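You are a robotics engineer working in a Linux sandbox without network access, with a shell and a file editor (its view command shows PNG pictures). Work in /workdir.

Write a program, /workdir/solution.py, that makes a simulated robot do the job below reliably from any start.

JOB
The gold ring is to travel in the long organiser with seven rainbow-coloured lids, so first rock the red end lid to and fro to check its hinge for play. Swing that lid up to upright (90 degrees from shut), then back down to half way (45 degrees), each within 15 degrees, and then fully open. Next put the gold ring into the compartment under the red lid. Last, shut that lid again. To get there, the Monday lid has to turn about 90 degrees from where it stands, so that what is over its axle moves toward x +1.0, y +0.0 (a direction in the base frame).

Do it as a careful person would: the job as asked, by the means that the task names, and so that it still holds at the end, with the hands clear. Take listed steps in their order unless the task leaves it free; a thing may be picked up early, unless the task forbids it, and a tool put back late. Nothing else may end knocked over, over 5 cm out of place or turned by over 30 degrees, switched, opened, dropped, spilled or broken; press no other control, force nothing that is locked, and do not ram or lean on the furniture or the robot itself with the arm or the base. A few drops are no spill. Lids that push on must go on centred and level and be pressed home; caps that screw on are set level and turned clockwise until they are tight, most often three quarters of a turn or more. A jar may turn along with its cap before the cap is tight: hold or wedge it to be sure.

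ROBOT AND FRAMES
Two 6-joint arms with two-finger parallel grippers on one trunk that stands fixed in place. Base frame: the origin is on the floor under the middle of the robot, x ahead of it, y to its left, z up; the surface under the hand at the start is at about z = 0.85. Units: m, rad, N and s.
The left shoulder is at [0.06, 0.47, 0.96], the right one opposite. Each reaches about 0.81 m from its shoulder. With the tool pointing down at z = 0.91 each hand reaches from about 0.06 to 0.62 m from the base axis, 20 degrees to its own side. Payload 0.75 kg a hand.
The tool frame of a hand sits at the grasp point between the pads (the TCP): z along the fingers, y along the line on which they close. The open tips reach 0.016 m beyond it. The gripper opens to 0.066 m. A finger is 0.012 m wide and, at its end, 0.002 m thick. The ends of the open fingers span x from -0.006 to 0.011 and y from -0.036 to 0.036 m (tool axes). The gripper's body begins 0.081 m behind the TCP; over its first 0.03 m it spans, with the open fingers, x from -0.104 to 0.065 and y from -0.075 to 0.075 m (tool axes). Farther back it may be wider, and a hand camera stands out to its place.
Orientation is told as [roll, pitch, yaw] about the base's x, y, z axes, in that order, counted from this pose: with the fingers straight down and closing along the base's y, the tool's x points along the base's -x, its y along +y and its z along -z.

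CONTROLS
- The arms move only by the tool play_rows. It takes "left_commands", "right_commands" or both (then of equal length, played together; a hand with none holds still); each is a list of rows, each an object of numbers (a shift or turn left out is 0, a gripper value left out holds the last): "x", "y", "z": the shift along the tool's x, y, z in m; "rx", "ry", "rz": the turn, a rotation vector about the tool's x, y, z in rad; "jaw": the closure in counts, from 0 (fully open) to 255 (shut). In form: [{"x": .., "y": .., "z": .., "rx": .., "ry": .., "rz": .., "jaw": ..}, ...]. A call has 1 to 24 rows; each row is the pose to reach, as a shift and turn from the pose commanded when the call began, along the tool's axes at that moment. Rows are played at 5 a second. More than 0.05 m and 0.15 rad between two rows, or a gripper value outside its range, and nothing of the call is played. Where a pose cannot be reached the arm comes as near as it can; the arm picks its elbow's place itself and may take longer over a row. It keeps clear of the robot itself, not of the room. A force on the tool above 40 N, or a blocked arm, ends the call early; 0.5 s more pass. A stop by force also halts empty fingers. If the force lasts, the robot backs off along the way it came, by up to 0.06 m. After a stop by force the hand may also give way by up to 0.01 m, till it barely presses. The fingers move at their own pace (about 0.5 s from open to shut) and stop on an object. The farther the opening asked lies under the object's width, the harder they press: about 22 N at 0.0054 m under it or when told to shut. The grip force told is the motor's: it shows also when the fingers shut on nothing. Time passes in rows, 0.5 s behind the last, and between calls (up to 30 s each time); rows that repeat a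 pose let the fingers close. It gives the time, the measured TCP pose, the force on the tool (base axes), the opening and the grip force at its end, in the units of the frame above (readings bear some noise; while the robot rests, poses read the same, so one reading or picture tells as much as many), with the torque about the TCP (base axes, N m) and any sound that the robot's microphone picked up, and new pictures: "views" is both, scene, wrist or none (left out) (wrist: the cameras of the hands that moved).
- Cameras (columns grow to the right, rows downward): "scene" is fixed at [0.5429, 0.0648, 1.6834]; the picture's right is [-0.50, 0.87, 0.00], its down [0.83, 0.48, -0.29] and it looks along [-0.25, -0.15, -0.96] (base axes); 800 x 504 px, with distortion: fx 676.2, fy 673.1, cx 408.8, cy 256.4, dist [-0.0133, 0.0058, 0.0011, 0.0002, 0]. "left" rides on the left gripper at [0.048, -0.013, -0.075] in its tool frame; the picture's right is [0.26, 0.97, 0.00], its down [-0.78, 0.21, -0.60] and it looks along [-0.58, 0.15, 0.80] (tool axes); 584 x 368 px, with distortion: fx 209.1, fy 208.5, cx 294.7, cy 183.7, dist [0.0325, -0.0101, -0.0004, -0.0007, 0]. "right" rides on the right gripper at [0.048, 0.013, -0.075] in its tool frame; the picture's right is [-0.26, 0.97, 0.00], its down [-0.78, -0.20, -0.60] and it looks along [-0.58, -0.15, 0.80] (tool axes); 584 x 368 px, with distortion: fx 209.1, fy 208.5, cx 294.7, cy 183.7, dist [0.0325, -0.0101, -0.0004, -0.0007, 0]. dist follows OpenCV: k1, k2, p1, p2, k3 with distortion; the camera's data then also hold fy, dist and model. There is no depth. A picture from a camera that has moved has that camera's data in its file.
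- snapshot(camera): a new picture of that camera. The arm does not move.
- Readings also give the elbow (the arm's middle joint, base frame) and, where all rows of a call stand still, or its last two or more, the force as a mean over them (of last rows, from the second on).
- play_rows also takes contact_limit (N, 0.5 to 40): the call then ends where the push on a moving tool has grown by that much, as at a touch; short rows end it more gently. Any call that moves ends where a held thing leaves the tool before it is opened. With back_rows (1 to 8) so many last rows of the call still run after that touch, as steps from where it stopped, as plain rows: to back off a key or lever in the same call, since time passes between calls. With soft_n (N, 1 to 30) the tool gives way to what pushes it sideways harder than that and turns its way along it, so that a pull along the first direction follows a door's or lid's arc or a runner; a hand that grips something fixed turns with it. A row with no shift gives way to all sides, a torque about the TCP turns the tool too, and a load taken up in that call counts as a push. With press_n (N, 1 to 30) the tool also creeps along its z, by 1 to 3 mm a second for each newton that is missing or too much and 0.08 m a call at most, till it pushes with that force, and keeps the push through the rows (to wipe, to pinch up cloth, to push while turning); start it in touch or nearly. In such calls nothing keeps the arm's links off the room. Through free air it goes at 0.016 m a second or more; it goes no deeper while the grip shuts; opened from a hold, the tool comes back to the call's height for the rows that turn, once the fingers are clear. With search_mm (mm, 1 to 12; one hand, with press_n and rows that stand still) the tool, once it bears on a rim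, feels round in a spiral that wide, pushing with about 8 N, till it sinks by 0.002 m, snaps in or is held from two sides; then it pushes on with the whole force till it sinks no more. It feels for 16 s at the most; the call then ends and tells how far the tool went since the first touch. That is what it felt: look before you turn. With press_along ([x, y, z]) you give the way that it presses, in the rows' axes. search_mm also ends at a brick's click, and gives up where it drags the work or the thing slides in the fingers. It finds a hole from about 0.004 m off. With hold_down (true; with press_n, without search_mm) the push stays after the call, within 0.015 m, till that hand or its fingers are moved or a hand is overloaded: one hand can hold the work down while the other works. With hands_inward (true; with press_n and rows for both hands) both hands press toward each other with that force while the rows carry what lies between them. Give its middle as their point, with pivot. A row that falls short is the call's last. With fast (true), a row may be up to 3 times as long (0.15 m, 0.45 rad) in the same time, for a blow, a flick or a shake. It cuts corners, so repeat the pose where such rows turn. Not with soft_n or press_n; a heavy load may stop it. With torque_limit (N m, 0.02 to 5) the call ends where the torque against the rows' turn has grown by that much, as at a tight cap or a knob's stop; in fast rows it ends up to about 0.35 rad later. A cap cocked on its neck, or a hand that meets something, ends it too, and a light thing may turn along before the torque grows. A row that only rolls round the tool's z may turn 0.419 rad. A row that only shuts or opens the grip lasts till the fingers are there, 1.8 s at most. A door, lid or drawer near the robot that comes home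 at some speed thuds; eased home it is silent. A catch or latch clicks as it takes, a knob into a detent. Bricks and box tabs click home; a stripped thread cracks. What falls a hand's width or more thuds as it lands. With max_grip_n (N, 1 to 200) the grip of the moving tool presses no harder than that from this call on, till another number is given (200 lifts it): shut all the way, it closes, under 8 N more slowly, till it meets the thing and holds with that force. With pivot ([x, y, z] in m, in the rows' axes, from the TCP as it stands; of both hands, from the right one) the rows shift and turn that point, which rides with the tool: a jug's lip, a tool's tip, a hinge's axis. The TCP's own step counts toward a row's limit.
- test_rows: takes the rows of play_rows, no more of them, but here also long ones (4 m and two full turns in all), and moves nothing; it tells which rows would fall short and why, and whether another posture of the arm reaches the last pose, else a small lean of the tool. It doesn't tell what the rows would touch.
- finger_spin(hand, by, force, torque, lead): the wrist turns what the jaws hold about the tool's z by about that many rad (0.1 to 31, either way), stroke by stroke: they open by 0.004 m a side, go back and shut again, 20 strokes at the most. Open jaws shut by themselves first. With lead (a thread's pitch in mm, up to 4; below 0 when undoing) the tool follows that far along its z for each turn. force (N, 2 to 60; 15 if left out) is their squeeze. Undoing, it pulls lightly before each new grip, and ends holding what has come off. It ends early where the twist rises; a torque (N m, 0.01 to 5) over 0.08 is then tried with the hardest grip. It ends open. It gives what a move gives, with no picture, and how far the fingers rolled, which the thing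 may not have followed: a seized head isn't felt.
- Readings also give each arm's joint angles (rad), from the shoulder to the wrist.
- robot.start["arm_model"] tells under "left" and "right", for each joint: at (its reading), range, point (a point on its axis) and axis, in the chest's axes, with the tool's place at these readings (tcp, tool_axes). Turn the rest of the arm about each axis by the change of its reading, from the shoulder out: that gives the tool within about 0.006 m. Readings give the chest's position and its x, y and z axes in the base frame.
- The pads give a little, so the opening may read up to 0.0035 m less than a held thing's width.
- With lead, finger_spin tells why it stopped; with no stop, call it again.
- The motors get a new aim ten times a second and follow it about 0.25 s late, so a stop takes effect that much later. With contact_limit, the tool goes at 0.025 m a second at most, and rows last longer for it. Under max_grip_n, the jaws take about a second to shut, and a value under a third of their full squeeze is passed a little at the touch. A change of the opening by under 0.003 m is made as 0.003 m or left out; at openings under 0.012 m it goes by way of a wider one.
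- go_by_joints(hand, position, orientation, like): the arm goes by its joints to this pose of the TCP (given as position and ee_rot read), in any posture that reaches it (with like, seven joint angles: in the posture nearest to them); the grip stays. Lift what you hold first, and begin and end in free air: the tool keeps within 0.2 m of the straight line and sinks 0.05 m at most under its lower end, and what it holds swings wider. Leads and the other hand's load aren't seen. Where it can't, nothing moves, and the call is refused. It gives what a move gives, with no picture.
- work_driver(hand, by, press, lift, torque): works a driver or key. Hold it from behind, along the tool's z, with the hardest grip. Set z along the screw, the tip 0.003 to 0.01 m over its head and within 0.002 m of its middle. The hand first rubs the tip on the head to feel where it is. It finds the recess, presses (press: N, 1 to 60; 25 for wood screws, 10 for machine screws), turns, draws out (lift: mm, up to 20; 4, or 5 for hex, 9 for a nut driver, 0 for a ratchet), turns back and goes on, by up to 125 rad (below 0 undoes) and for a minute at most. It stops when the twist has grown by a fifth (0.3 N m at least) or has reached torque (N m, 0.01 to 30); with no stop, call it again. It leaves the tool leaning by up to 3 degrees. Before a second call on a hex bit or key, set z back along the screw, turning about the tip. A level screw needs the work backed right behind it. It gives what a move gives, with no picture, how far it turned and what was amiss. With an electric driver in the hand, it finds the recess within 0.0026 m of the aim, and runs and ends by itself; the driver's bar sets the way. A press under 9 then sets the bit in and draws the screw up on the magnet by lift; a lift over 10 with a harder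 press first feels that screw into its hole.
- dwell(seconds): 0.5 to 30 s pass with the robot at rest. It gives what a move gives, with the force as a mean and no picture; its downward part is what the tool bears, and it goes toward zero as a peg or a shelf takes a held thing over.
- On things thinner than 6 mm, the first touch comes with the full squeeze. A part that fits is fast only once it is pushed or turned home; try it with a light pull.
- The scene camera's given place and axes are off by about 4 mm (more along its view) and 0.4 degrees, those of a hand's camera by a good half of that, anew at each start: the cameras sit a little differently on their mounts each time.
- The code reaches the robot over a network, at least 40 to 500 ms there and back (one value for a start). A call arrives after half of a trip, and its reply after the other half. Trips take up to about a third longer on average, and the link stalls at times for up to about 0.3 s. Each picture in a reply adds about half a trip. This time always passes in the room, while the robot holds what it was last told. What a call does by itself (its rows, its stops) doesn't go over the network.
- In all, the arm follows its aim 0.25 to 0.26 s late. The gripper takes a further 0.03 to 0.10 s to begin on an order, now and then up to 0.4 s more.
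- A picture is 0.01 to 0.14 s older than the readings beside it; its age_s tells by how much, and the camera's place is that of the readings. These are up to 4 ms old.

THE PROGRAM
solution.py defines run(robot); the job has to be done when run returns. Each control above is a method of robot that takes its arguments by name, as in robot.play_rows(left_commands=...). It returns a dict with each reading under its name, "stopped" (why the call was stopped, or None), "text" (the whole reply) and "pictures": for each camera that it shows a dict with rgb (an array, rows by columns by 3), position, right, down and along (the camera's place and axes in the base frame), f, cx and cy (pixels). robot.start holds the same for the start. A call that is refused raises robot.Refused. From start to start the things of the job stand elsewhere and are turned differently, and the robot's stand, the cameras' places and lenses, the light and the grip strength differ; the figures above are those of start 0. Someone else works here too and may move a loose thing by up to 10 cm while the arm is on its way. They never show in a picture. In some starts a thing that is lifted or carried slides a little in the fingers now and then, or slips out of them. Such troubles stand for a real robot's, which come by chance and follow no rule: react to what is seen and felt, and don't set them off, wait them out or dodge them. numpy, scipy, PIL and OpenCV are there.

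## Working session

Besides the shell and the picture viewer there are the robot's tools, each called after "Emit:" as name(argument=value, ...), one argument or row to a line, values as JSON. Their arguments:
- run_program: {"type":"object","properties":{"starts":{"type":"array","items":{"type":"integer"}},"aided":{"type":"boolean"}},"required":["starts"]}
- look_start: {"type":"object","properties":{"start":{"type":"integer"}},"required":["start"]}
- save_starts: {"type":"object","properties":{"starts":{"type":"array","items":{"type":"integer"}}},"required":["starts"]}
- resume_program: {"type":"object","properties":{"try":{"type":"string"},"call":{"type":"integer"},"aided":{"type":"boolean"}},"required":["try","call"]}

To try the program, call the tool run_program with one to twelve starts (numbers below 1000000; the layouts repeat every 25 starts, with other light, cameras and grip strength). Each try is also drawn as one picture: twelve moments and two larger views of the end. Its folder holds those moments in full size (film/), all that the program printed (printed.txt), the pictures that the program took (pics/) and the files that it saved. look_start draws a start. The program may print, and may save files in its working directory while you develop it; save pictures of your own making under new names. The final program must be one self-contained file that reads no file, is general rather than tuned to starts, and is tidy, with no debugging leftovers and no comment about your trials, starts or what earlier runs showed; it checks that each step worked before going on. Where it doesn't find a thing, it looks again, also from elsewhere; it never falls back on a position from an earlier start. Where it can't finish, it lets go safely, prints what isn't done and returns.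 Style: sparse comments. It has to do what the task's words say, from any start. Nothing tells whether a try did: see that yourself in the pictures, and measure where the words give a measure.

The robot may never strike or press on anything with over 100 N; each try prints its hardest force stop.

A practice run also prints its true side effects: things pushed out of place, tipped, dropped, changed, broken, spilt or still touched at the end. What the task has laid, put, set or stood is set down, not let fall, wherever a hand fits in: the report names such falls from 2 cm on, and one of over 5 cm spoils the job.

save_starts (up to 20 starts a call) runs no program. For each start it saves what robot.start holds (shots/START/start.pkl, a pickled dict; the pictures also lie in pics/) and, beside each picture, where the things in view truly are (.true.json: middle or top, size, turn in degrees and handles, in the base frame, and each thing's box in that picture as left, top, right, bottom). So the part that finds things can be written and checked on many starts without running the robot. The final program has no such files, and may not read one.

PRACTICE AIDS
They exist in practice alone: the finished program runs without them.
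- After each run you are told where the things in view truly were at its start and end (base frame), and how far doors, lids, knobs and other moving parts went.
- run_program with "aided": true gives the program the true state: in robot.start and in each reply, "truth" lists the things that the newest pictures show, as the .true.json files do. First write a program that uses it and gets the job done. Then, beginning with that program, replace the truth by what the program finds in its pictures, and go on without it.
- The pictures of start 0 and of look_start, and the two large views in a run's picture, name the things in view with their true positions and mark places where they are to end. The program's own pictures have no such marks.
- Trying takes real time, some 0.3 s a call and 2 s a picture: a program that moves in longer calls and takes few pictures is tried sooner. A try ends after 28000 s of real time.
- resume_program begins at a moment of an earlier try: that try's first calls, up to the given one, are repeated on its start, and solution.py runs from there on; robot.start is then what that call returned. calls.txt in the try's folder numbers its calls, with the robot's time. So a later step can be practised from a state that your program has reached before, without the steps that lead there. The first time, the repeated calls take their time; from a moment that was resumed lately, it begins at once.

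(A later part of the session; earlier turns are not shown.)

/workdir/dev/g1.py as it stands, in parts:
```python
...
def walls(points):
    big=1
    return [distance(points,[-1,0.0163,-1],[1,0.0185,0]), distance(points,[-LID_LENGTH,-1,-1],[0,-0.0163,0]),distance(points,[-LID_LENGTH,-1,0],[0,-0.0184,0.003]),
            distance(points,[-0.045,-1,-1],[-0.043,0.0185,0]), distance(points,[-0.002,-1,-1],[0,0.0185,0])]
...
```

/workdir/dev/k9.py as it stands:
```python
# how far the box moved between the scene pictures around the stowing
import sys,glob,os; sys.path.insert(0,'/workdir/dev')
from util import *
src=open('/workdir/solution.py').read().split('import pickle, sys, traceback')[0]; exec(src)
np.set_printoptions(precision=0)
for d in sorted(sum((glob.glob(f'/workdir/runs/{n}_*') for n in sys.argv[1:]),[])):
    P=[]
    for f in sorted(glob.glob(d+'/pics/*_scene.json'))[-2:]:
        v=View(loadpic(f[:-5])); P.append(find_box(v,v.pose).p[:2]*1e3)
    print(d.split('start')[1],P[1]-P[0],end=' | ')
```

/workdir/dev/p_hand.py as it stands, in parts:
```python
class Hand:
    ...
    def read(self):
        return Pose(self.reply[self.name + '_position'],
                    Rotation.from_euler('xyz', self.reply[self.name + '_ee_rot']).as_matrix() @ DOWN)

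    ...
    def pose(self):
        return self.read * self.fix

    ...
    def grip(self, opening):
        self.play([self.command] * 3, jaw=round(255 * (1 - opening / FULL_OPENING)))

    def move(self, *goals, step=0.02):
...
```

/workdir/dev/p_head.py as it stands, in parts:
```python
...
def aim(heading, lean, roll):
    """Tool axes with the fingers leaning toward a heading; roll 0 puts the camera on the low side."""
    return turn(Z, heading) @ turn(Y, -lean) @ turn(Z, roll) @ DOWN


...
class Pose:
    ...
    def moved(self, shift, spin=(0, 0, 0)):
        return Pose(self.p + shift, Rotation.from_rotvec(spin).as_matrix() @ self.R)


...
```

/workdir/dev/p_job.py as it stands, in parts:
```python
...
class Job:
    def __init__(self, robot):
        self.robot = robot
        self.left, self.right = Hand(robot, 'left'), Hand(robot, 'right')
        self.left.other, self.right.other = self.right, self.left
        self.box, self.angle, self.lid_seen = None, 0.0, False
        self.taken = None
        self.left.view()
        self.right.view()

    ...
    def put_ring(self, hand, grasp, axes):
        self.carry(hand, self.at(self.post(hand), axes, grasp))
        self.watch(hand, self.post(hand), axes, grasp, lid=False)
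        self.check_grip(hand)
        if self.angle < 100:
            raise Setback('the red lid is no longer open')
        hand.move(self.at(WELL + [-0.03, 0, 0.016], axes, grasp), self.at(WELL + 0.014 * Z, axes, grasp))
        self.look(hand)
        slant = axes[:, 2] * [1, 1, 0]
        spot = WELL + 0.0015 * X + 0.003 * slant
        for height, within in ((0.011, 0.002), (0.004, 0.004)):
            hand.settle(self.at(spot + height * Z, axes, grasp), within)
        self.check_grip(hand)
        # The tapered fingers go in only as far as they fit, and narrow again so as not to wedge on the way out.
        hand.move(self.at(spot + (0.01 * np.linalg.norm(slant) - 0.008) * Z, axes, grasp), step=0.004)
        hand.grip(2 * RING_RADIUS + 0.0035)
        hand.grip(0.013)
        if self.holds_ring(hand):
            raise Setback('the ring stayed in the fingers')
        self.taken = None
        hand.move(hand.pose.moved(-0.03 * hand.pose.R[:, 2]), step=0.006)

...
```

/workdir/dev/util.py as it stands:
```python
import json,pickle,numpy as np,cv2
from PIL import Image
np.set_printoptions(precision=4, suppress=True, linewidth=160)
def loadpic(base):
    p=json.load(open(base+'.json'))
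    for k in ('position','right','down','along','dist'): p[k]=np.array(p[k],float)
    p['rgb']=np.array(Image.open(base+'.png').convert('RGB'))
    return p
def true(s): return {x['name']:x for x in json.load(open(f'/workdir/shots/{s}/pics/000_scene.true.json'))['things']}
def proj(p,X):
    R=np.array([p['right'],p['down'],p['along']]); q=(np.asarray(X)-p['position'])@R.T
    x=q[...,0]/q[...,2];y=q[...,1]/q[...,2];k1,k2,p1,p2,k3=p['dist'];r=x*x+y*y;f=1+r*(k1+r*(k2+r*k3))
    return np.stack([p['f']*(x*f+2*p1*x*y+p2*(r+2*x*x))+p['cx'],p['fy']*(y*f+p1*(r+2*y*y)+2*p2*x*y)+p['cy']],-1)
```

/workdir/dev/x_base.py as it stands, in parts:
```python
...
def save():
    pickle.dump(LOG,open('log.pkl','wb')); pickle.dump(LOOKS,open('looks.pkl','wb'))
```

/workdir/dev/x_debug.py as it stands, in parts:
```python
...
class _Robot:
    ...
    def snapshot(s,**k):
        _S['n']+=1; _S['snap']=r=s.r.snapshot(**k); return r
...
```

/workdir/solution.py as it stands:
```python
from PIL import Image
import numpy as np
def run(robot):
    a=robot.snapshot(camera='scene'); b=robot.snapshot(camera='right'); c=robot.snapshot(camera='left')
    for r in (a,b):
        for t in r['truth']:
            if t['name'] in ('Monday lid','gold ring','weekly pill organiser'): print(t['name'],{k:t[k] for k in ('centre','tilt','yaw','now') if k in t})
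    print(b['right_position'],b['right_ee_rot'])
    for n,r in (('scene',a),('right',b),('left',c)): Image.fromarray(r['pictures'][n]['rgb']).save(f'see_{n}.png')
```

```bash
cd /workdir; grep -n -A40 "== put_ring" runs/041_start3013/log.txt | head -60; echo; grep -n -A32 "== put_ring" runs/040_start2017/log.txt | head -60; sed -n 85,100p runs/041_start3013/calls.txt | cut -c1-600
```

```text
89:[80] == put_ring ['right']
90-[81]    r move err [-1.  -0.3 -4.6] F [-3.  -0.8  4. ] el 1.56
91-[82]    r move err [2.6 0.2 3. ] F [-1.4 -0.4 -8.5] el 1.55
92-[83] look d [ 4.5 -1.4  5.5] [ 0.7 -0.6 -0.3] ang None 
93-[84]    r move err [-0.7  0.7 -1.8] F [-19.  -13.   -1.2] el 1.13
94-[85] look d [-0.3  1.4 -1.4] [-0.5  0.3  0.5] ang 114.1 
95-[86]    r move err [-0.2  2.  -0.5] F [-13.2  -8.7   3.4] el 1.11
96-[87]    r move err [-0.5  0.4 -2.6] F [19.4 15.  -5. ] el 1.12
97-[88]    r move err [1.  0.3 1.8] F [-3.2 -1.5 -7.7] el 1.11
98-[89]    r move err [-0.1  0.4  0.5] F [ 7.2  4.2 -5.4] el 1.11
99-[90]    r move err [-0.9  0.9 -2.6] F [4.3 2.4 6.2] el 1.12
100-[91]    r move err [-0.2  0.5 -1.6] F [4.1 3.9 5.9] el 1.13
101-[92]    r grip 25.5 -> 26.7
102-[93]    r grip 13.0 -> 13.2
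103-[94]    r move err [-1.4 -0.2 -2.9] F [18.  13.2 -4.6] el 1.23
104-[95]    r move err [-2.   0.7  5.1] F [8.  8.7 3.3] el 1.92
105-[96] find_ring in well? True 
106-[96] find_ring (array([ 532.8, -108.3,  853. ]), 0.03) 
107-[96] find_ring (array([ 504.1, -111.1,  880. ]), 0.03) 
108-[96] == shut []
109-[96] == draw_down [6]
110-[97]    r grip 66.0 -> 65.9
111-[98]    r move err [-1.  -1.1  1.1] F [-13.   -6.3   0.7] el 1.74
112-[99] look d [ 0.1 -0.9 -0.2] [-0.4 -1.5 -1. ] ang 118.4 
113-[100]    r move err [-1.6 -0.1 -1.4] F [5.7 2.5 4.8] el 1.15
114-[102]    r move err [-0.8  0.4  2. ] F [6.2 3.1 7.1] el 1.55
115-[103]    r move err [-0.4  0.7  3.1] F [-0.8 -0.7 -8.5] el 1.52
116-[104]    r move err [-1.4  0.2  3.1] F [14.2  9.  -3.6] el 1.73
117-[105] look d [ 0.9 -0.5  0.2] [ 0.3 -0.1 -0.1] ang 4.5 
118-[105] == press ['right', 34]
119-[106]    r grip 0.0 -> 0.0
120-[107]    r move err [-1.3 -1.1  0.2] F [-15.8 -12.3  -1.1] el 1.25
121-[108]    r move err [2.5 3.1 8.9] F [-12.2  -9.4   6. ] el 1.24
122-[109]   said heard: click
123-[109]    r shove down [2.9 4.2 6.3] F [12.6  6.4 12.2]
124-[110]    r move err [-0.4  1.8  4. ] F [-1.2 -0.4 -9.1] el 1.22
125-[111]    r grip 0.0 -> 0.0
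126-[112]    r move err [-0.3 -2.5  2.2] F [14.4  7.8 -5.7] el 1.74
127-[113] look d [-5.3  0.2  2.9] [ 2.4 -1.4  0.9] ang 0.1 
128-[114]    r move err [ 0.2 -4.7  3.6] F [9.3 7.  4.3] el 1.92

91:[82] == put_ring ['left']
92-[83]    l move err [-0.6  1.2 -3.6] F [-0.5  1.7  5.3] el 1.27
93-[84]    l move err [-0.6 -0.2  0.6] F [ 5.7 -4.4 -6. ] el 1.27
94-[85] look d [-12.7   0.3   1.2] [-2.7  2.7 -2. ] ang 118.7 
95-[86]    l move err [-2.7  1.8 -2. ] F [-13.1  10.4   2. ] el 1.24
96-[87] look d [ 0.1  0.6 -0.7] [0.1 0.5 0. ] ang 119.9 
97-[88]    l move err [-0.3  2.  -3.1] F [-17.7  12.7  -0.1] el 1.06
98-[89] look d [ 0.2  0.1 -0.2] [ 0.7  0.1 -0.3] ang 120.7 
99-[90]    l move err [-1.6  1.4 -3.3] F [-15.1  12.9   1.8] el 1.05
100-[91]    l move err [ 0.8 -1.4  3.3] F [ 5.3 -4.4 -3.5] el 1.04
101-[92]    l move err [ 3.  -0.3  2.5] F [ 19.6 -14.1  -2.4] el 1.04
102-[93]    l move err [1.1 0.8 0.1] F [ 17.1 -13.5  -3.1] el 1.04
103-[94]    l move err [ 0.1  1.4 -2.7] F [ 3.4 -2.2  5.9] el 1.05
104-[95]    l move err [-0.2 -1.  -1.9] F [ 9.6 -5.  10.1] el 1.06
105-[96]    l grip 25.5 -> 25.7
106-[97]    l move err [-2.2 -0.4 -1.7] F [ 17.7 -14.1  -4.5] el 1.16
107-[99]    l move err [-3.9  3.1  3.2] F [ 8.2 -6.4  3.2] el 1.95
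108-[100] find_ring in well? True 
109-[100] find_ring (array([512.5,  42.2, 853. ]), 0.15) 
110-[100] find_ring (array([513.9,  42.9, 880. ]), 0.14) 
111-[100] == shut []
112-[100] == draw_down [6]
113-[101]    l grip 66.0 -> 65.9
114-[102]    l move err [-2.1  2.  -2.5] F [-10.3   9.3   1.2] el 1.55
115-[103] look d [-3.4  6.8  1. ] [0.5 0.5 0. ] ang 121.2 
116-[104]    l move err [-1.  -0.1 -1.4] F [ 2.5 -1.2  4.1] el 1.19
117-[106]    l move err [-0.1  0.1  2.4] F [ 3.8 -2.1  6.7] el 1.55
118-[107]    l move err [-2.8  1.4 -1.4] F [ 0.3 -0.7 -9.7] el 1.53
119-[108]    l move err [-1.  -0.2  0.8] F [ 5.9 -3.8 -6.5] el 1.53
120-[109] look d [ 3.3 -1.2  0.5] [ 0.3 -0.2 -0.5] ang 9.4 
121-[109] == press ['left', 34]
122-[110]    l grip 0.0 -> 0.0
123-[111]    l move err [-0.9  1.8  0.5] F [-14.3  12.1   0.9] el 1.31
85 144.8 s snapshot
86 146.5 s play_rows
87 147.8 s play_rows
88 149.0 s play_rows
89 150.3 s play_rows
90 151.7 s play_rows
91 152.9 s play_rows
92 155.0 s play_rows
93 156.6 s play_rows
94 158.9 s play_rows
95 163.1 s play_rows
96 163.6 s snapshot
97 166.7 s play_rows
98 171.1 s play_rows
99 171.5 s snapshot
100 176.2 s play_rows
```

```bash
cd /workdir; cat dev/build.sh; dev/build.sh x_debug.py; python dev/k9.py 031 040 041; ls runs/041_start3013 runs/041_start3013/pics
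```

```text
#!/bin/bash
cd /workdir/dev; cat p_head.py p_vision.py > ../solution.py; for f in p_ring.py p_arm.py p_hand.py p_job.py "$@"; do python3 - "$f" <<'P'
import sys
a=open('/workdir/solution.py').read().rstrip('\n'); b=open(sys.argv[1]).read().strip('\n')
open('/workdir/solution.py','w').write(a+'\n\n\n'+b+'\n')
P
done; python3 -m py_compile ../solution.py
1000 [0. 0.] | 1001 [1. 0.] | 1002 [-1. -2.] | 1003 [2. 0.] | 1004 [ 2. -1.] | 1005 [0. 0.] | 1006 [ 3. -0.] | 1007 [ 1. -1.] | 1008 [ 2. -0.] | 1009 [ 1. -0.] | 1010 [ 1. -2.] | 1011 [-1. -2.] | 1005 [-0.  2.] | 2004 [-0. -0.] | 2010 [-0.  0.] | 2014 [-3.  1.] | 2017 [-14.  27.] | 2032 [-0. -2.] | 2036 [ 0. -1.] | 2046 [1. 0.] | 2017 [1. 0.] | 3012 [0. 1.] | 3013 [-13. -27.] | 3015 [-0. -1.] | 3016 [1. 1.] | 3017 [1. 2.] | 3018 [-3.  0.] | runs/041_start3013:
calls.txt
film
film.png
log.txt
looks.pkl
pics
printed.txt
solution.py

runs/041_start3013/pics:
000_left.json
000_left.png
000_right.json
000_right.png
000_scene.json
000_scene.png
001_left.json
001_left.png
002_right.json
002_right.png
006_scene.json
006_scene.png
007_scene.json
007_scene.png
010_right.json
010_right.png
023_left.json
023_left.png
025_left.json
025_left.png
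027_left.json
027_left.png
047_left.json
047_left.png
053_right.json
053_right.png
056_right.json
056_right.png
063_right.json
063_right.png
071_right.json
071_right.png
075_right.json
075_right.png
084_right.json
084_right.png
087_scene.json
087_scene.png
091_right.json
091_right.png
094_right.json
094_right.png
096_right.json
096_right.png
104_right.json
104_right.png
106_right.json
106_right.png
119_scene.json
119_scene.png
122_right.json
122_right.png
130_right.json
130_right.png
139_right.json
139_right.png
```

```bash
cd /workdir/dev; cat > x_probe.py <<'E'
def run(robot):
    keep=pickle.load(open('/workdir/shots/0/start.pkl','rb'))
    r=_Robot(robot)
    st=dict(robot.start); st.setdefault('arm_model',keep['arm_model'])
    st['pictures']={n:robot.snapshot(camera=n)['pictures'][n] for n in ('left','right')}
    r.start=st
    job=Job(r); L,R=job.left,job.right
    def show(tag):
        s=r.snapshot(camera='left'); s2=r.snapshot(camera='right')
        print(tag,R.read.p*1e3,R.force,[(x['name'][:6],x['centre'],x.get('tilt'),x.get('now')) for x in s['truth'] if x['name'] in('gold ring','weekly pill organiser','Monday lid')])
    L.grip(0.066)
    L.move(Pose([0.47,0.05,0.95],aim(-75,50,0)),Pose([0.495,-0.005,0.905],aim(-75,60,0)),step=0.03)
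    show('a')
    R.grip(0.0255); show('b')
    R.grip(0.013); show('c')
    for i in range(3):
        R.move(R.pose.moved(-0.01*R.pose.R[:,2]),step=0.006); show('r%d'%i)
E
./build.sh x_debug.py x_probe.py
```

```text
(no output)
```

Emit:
resume_program(
  try="041_start3013",
  call=91,
  aided=true,
)

```text
start 3013: the program ran to its end; ended at 178 s after 23 calls; force stops 0; side effects: none; picture: runs/043_start3013/film.png
truly, at the start (base frame, m): Monday lid middle [0.527, -0.036, 0.876], turned to -0.0 degrees (shut 0.0, open 120.0); gold ring middle [0.368, -0.011, 0.853], turned 109.0 degrees; Monday compartment top [0.53, -0.036, 0.853], turned -90.0 degrees; Thursday lid middle [0.527, -0.14, 0.876], turned to -0.0 degrees (shut 0.0, open 120.0); Wednesday lid middle [0.527, -0.106, 0.876], turned to -0.0 degrees (shut 0.0, open 120.0); Friday lid middle [0.527, -0.175, 0.876], turned to -0.0 degrees (shut 0.0, open 120.0); Tuesday lid middle [0.527, -0.071, 0.876], turned to -0.0 degrees (shut 0.0, open 120.0); Saturday lid middle [0.527, -0.209, 0.876], turned to -0.0 degrees (shut 0.0, open 120.0); weekly pill organiser middle [0.53, -0.14, 0.862], turned -90.0 degrees; Sunday lid middle [0.527, -0.244, 0.876], turned to -0.0 degrees (shut 0.0, open 120.0); travel bottle cap middle [0.66, 0.18, 0.968], turned -80.0 degrees; mixing cup middle [0.65, 0.07, 0.885], turned -90.0 degrees; travel bottle middle [0.66, 0.18, 0.911], turned -80.0 degrees
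truly, at the end (base frame, m): Monday lid middle [0.565, -0.059, 0.897], turned to 120.0 degrees (shut 0.0, open 120.0); Monday compartment top [0.526, -0.058, 0.853], turned -91.0 degrees; Tuesday lid middle [0.522, -0.092, 0.876], turned to -0.0 degrees (shut 0.0, open 120.0); Wednesday lid middle [0.521, -0.127, 0.876], turned to -0.0 degrees (shut 0.0, open 120.0); Thursday lid middle [0.52, -0.161, 0.876], turned to -0.0 degrees (shut 0.0, open 120.0); weekly pill organiser middle [0.524, -0.161, 0.862], turned -91.0 degrees; Friday lid middle [0.52, -0.196, 0.876], turned to -0.0 degrees (shut 0.0, open 120.0); Saturday lid middle [0.519, -0.23, 0.876], turned to -0.0 degrees (shut 0.0, open 120.0); mixing cup middle [0.65, 0.07, 0.885], turned -90.0 degrees; Sunday lid middle [0.518, -0.265, 0.876], turned to -0.0 degrees (shut 0.0, open 120.0); vitamin caplet middle [0.743, -0.07, 0.857], turned -90.0 degrees; vitamin caplet middle [0.743, -0.045, 0.857], turned -90.0 degrees; vitamin caplet middle [0.743, -0.095, 0.857], turned -90.0 degrees; tablet dish middle [0.755, -0.07, 0.855], turned -90.0 degrees; calcium caplet middle [0.767, -0.07, 0.857], turned -90.0 degrees; calcium caplet middle [0.767, -0.045, 0.857], turned -90.0 degrees
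truly, parts that move: Monday lid turns from 0 (shut) to 120 (open) degrees: -0 at the start, -0 to 120 on the way, 120 at the end; Thursday lid turns from 0 (shut) to 120 (open) degrees: -0 at the start, -0 to -0 on the way, -0 at the end; Wednesday lid turns from 0 (shut) to 120 (open) degrees: -0 at the start, -0 to -0 on the way, -0 at the end; Friday lid turns from 0 (shut) to 120 (open) degrees: -0 at the start, -0 to -0 on the way, -0 at the end; Tuesday lid turns from 0 (shut) to 120 (open) degrees: -0 at the start, -0 to -0 on the way, -0 at the end; Saturday lid turns from 0 (shut) to 120 (open) degrees: -0 at the start, -0 to -0 on the way, -0 at the end; Sunday lid turns from 0 (shut) to 120 (open) degrees: -0 at the start, -0 to -0 on the way, -0 at the end
a [531.6 -32.4 877.5] [2.5 2.4 5.7] [('Monday', [0.573, -0.035, 0.897], None, 120.0), ('gold r', [0.537, -0.033, 0.868], 20, None), ('weekly', [0.533, -0.138, 0.862], 0, None)]
b [531.9 -32.5 877.9] [-2.4 -0.8  4.8] [('Monday', [0.573, -0.036, 0.897], None, 120.0), ('gold r', [0.537, -0.032, 0.856], 0, None), ('weekly', [0.531, -0.138, 0.862], 0, None)]
c [532.4 -33.1 876.5] [4.3 2.9 5. ] [('Monday', [0.573, -0.036, 0.897], None, 120.0), ('gold r', [0.537, -0.032, 0.856], 0, None), ('weekly', [0.531, -0.138, 0.862], 0, None)]
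r0 [529.9 -41.9 877.1] [18.4 15.3 -4.3] [('Monday', [0.571, -0.045, 0.897], None, 120.0), ('gold r', [0.535, -0.041, 0.856], 0, None), ('weekly', [0.529, -0.147, 0.862], 0, None)]
r1 [526.8 -50.  877.8] [18.  14.  -4.9] [('Monday', [0.568, -0.052, 0.897], None, 120.0), ('gold r', [0.532, -0.048, 0.856], 0, None), ('weekly', [0.526, -0.154, 0.862], 0, None)]
r2 [523.5 -57.9 878.6] [15.4 12.6 -5.6] [('Monday', [0.565, -0.058, 0.897], None, 120.0), ('gold r', [0.529, -0.055, 0.856], 0, None), ('weekly', [0.524, -0.161, 0.862], 0, None)]
```

```bash
cd /workdir; ls runs/043_start3013/pics | grep png; python - <<'E'
from PIL import Image
import glob
L=sorted(glob.glob('/workdir/runs/043_start3013/pics/*_left.png'))[-6:]
R=sorted(glob.glob('/workdir/runs/043_start3013/pics/*_right.png'))[-6:]
W=Image.new('RGB',(584*2,368*3))
for i,k in enumerate((0,2,5)):
    W.paste(Image.open(L[k]),(0,368*i)); W.paste(Image.open(R[k]),(584,368*i))
W.save('/workdir/dev/probe43.png')
E
```

```text
115_left.png
116_right.png
117_left.png
118_right.png
122_left.png
123_right.png
125_left.png
126_right.png
129_left.png
130_right.png
132_left.png
133_right.png
135_left.png
136_right.png
138_left.png
140_right.png
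```

View /workdir/dev/probe43.png

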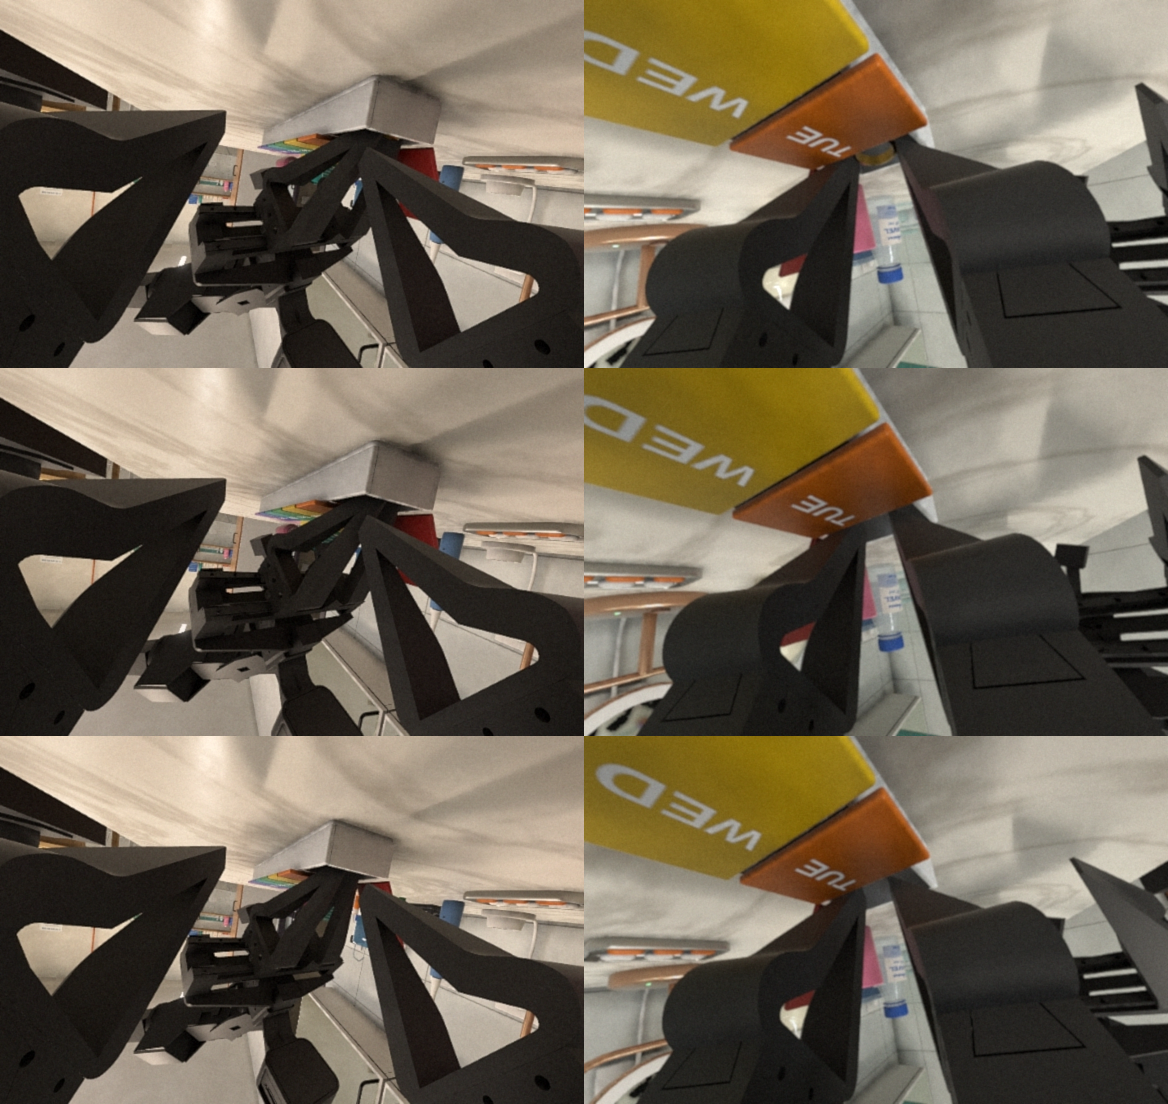

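```bash
cd /workdir/dev; python - <<'E'
s=open('p_job.py').read()
a="""        self.taken = None
        hand.move(hand.pose.moved(-0.03 * hand.pose.R[:, 2]), step=0.006)
"""
b="""        self.taken = None
        hand.move(hand.pose.moved(0.032 * Z), step=0.006)
"""
assert a in s
s=s.replace(a,b)
a="        # The tapered fingers go in only as far as they fit, and narrow again so as not to wedge on the way out.\n"
b="        # The tapered fingers go in only as far as they fit; they leave narrowed and straight up, clear of the walls.\n"
assert a in s
s=s.replace(a,b)
open('p_job.py','w').write(s)
s=open('x_probe.py').read()
s=s.replace("R.move(R.pose.moved(-0.01*R.pose.R[:,2]),step=0.006)","R.move(R.pose.moved(0.011*Z),step=0.006)")
open('x_probe.py','w').write(s)
E
./build.sh x_debug.py x_probe.py
```

```text
(no output)
```

Emit:
resume_program(
  try="041_start3013",
  call=91,
  aided=true,
)

```text
start 3013: the program ran to its end; ended at 178 s after 23 calls; force stops 0; side effects: none; picture: runs/044_start3013/film.png
truly, at the start (base frame, m): Monday lid middle [0.527, -0.036, 0.876], turned to -0.0 degrees (shut 0.0, open 120.0); gold ring middle [0.368, -0.011, 0.853], turned 109.0 degrees; Monday compartment top [0.53, -0.036, 0.853], turned -90.0 degrees; Thursday lid middle [0.527, -0.14, 0.876], turned to -0.0 degrees (shut 0.0, open 120.0); Wednesday lid middle [0.527, -0.106, 0.876], turned to -0.0 degrees (shut 0.0, open 120.0); Friday lid middle [0.527, -0.175, 0.876], turned to -0.0 degrees (shut 0.0, open 120.0); Tuesday lid middle [0.527, -0.071, 0.876], turned to -0.0 degrees (shut 0.0, open 120.0); Saturday lid middle [0.527, -0.209, 0.876], turned to -0.0 degrees (shut 0.0, open 120.0); weekly pill organiser middle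 [0.53, -0.14, 0.862], turned -90.0 degrees; Sunday lid middle [0.527, -0.244, 0.876], turned to -0.0 degrees (shut 0.0, open 120.0); travel bottle cap middle [0.66, 0.18, 0.968], turned -80.0 degrees; mixing cup middle [0.65, 0.07, 0.885], turned -90.0 degrees; travel bottle middle [0.66, 0.18, 0.911], turned -80.0 degrees
truly, at the end (base frame, m): Monday lid middle [0.572, -0.037, 0.897], turned to 120.0 degrees (shut 0.0, open 120.0); gold ring middle [0.537, -0.033, 0.856], turned 105.0 degrees; Monday compartment top [0.534, -0.036, 0.853], turned -92.0 degrees; Tuesday lid middle [0.53, -0.07, 0.876], turned to -0.0 degrees (shut 0.0, open 120.0); Wednesday lid middle [0.529, -0.105, 0.876], turned to -0.0 degrees (shut 0.0, open 120.0); Thursday lid middle [0.528, -0.14, 0.876], turned to -0.0 degrees (shut 0.0, open 120.0); weekly pill organiser middle [0.531, -0.14, 0.862], turned -92.0 degrees; Friday lid middle [0.527, -0.174, 0.876], turned to -0.0 degrees (shut 0.0, open 120.0); mixing cup middle [0.65, 0.07, 0.885], turned -90.0 degrees; Saturday lid middle [0.526, -0.209, 0.876], turned to -0.0 degrees (shut 0.0, open 120.0); Sunday lid middle [0.524, -0.243, 0.876], turned to -0.0 degrees (shut 0.0, open 120.0); vitamin caplet middle [0.743, -0.045, 0.857], turned -90.0 degrees; vitamin caplet middle [0.743, -0.07, 0.857], turned -90.0 degrees; vitamin caplet middle [0.743, -0.095, 0.857], turned -90.0 degrees; tablet dish middle [0.755, -0.07, 0.855], turned -90.0 degrees; calcium caplet middle [0.767, -0.045, 0.857], turned -90.0 degrees
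truly, parts that move: Monday lid turns from 0 (shut) to 120 (open) degrees: -0 at the start, -0 to 120 on the way, 120 at the end; Thursday lid turns from 0 (shut) to 120 (open) degrees: -0 at the start, -0 to -0 on the way, -0 at the end; Wednesday lid turns from 0 (shut) to 120 (open) degrees: -0 at the start, -0 to -0 on the way, -0 at the end; Friday lid turns from 0 (shut) to 120 (open) degrees: -0 at the start, -0 to -0 on the way, -0 at the end; Tuesday lid turns from 0 (shut) to 120 (open) degrees: -0 at the start, -0 to -0 on the way, -0 at the end; Saturday lid turns from 0 (shut) to 120 (open) degrees: -0 at the start, -0 to -0 on the way, -0 at the end; Sunday lid turns from 0 (shut) to 120 (open) degrees: -0 at the start, -0 to -0 on the way, -0 at the end
a [531.8 -32.5 877.3] [2.9 3.3 5.4] [('Monday', [0.573, -0.035, 0.897], None, 120.0), ('gold r', [0.537, -0.033, 0.868], 20, None), ('weekly', [0.533, -0.138, 0.862], 0, None)]
b [532.  -32.6 877.5] [-1.9 -1.3  4.2] [('Monday', [0.573, -0.036, 0.897], None, 120.0), ('gold r', [0.537, -0.032, 0.856], 0, None), ('weekly', [0.531, -0.139, 0.862], 0, None)]
c [532.4 -32.9 876.4] [4.9 3.7 4.8] [('Monday', [0.573, -0.036, 0.897], None, 120.0), ('weekly', [0.531, -0.139, 0.862], 0, None)]
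r0 [532.2 -35.4 878.3] [-2.5 -0.5 -8.2] [('Monday', [0.572, -0.037, 0.897], None, 120.0), ('weekly', [0.531, -0.14, 0.862], 0, None)]
r1 [531.4 -36.  882.1] [ 3.8  3.3 -7.6] [('Monday', [0.572, -0.037, 0.897], None, 120.0), ('weekly', [0.531, -0.14, 0.862], 0, None)]
r2 [531.5 -36.  888.5] [ 8.4  7.6 -7. ] [('Monday', [0.572, -0.037, 0.897], None, 120.0), ('weekly', [0.531, -0.14, 0.862], 0, None)]
```

```bash
cd /workdir; dev/build.sh; wc -l solution.py; awk 'length>120 {print FILENAME": "FNR}' solution.py; python -m pyflakes solution.py 2>&1 | head; python - <<'E'
import re,ast
s=open('/workdir/solution.py').read()
t=ast.parse(s)
names=set()
for n in ast.walk(t):
    if isinstance(n,(ast.FunctionDef,ast.ClassDef)): names.add(n.name)
for n in t.body:
    if isinstance(n,ast.Assign):
        for x in ast.walk(n.targets[0]):
            if isinstance(x,ast.Name): names.add(x.id)
print([n for n in names if len(re.findall(r'\b'+n+r'\b',s))<2])
attrs=set(re.findall(r'self\.(\w+)\s*(?:,|=[^=])',s))
print([a for a in attrs if len(re.findall(r'\.'+a+r'\b',s))<2])
E
grep -n "#" solution.py; grep -n "print\|open(\|truth\|pickle" solution.py; cat dev/sm.py; cat dev/k8.py | head -20
```

```text
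1082 solution.py
python3.13: No module named pyflakes
['run', '__mul__', '__call__']
[]
16:# Box frame: origin mid-hinge of the red lid, x away from the lids' tabs, y toward the red end.
152:    # The shut lids' side faces lie in shadow, so they are tucked out of sight.
503:        # How far each joint's command leads it while it turns backward and forward.
887:            # A hand's camera is less sure of the compartment, so it searches the counter as well.
1005:        # The tapered fingers go in only as far as they fit; they leave narrowed and straight up, clear of the walls.
1068:                print(f'Setback while {name}: {trouble}.')
1082:    print('Not done: ' + ', '.join(undone) + '.' if undone else 'Done.')
import sys,re,glob,os
for d in sorted(glob.glob(f'/workdir/runs/{sys.argv[1]}_*'),key=lambda d:int(d.split('start')[1])):
    L=open(d+'/log.txt').read().split('\n'); out=[]; sec=''; pop=0; el=9; Fm=0; sw=[]; last=None; first=None; ring=None; home=0; plan=''
    for i,l in enumerate(L):
        m=re.search(r'== (\w+) (.*)',l)
        if m:
            sec=m[1]+(m[2] if m[1]=='press' else '')
            if m[1]=='swing': sw.append(None)
        m=re.search(r'F \[(.*?)\]',l)
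        if m:
            F=[float(x) for x in m[1].split()]; Fm=max(Fm,sum(f*f for f in F)**.5)
            if sec=='lift_tab': pop=max(pop,-F[2])
            if sec.startswith('press') and '34' in sec: home=max(home,F[2]); hh=sec[7]
        m=re.search(r'el ([\d.]+)',l)
        if m: el=min(el,float(m[1]))
        m=re.search(r'T (-?[\d.]+) \[(.*?)\]',l)
        if m:
            p=[float(x) for x in m[2].split(',')]; first=first or p; last=p
            if sec=='swing' and 'look' in l and ' == ' not in l: sw[-1]=float(m[1])
            if sec=='lift_tab' and 'look' in l and float(m[1])>1 and not out: out.append('pop%.0f'%float(m[1]))
            r=re.search(r'\(\[(.*?)\], (\d+)\)',l.split(' T ')[-1])
            if r: ring=[float(x) for x in r[1].split(',')]
        elif sec=='swing' and 'look d' in l: sw[-1]='m'+re.search(r'ang (\S+)',l)[1]
        if 'plan' in l: plan+=l.split()[2][0]
        if 'SETBACK' in l or 'FAILED' in l or 'Error' in l or 'ring None' in l or ('said' in l and 'click' not in l): out.append(l[:70].split(' T ')[0])
    dd='' if not first else 'drag(%.0f,%.0f)'%((last[0]-first[0])*1e3,(last[1]-first[1])*1e3)
    rr='' if not ring else 'ring(%.0f,%.0f,%.0f)'%((ring[0]-last[0]+.0225)*1e3,(ring[1]-last[1])*1e3,ring[2]*1e3)
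    print(d.split('start')[1],plan,'popF %.0f homeF %.0f%s Fmax %.0f el %.2f'%(pop,home,hh if home else '',Fm,el),sw,dd,rr,'clicks',sum('click' in l for l in L),out,open(d+'/printed.txt').read().strip().split('\n')[-1])
import sys,glob,re,os; sys.path.insert(0,'/workdir/dev')
from util import *
src=open('/workdir/solution.py').read().split('import pickle, sys, traceback')[0]; exec(src)
def margin(view,eye):
    opening = eye.inv()(level_grid(np.linspace(-0.04, -0.005, 36), np.linspace(-0.011, 0.012, 24), 0.0))
    gold = sample(goldness(view), view.pixels(opening))
    return np.percentile(gold, 90) - np.median(gold)
for d in sorted(sum((glob.glob(f'/workdir/runs/{n}_*') for n in sys.argv[1:]),[])):
    out=[]
    for f in sorted(glob.glob(d+'/pics/*_scene.json'))[-2:]:
        v=View(loadpic(f[:-5])); b=find_box(v,v.pose); out.append('%.3f'%margin(v,b.inv()*v.pose))
    print(d.split('start')[1],*out,end=' | ')
```

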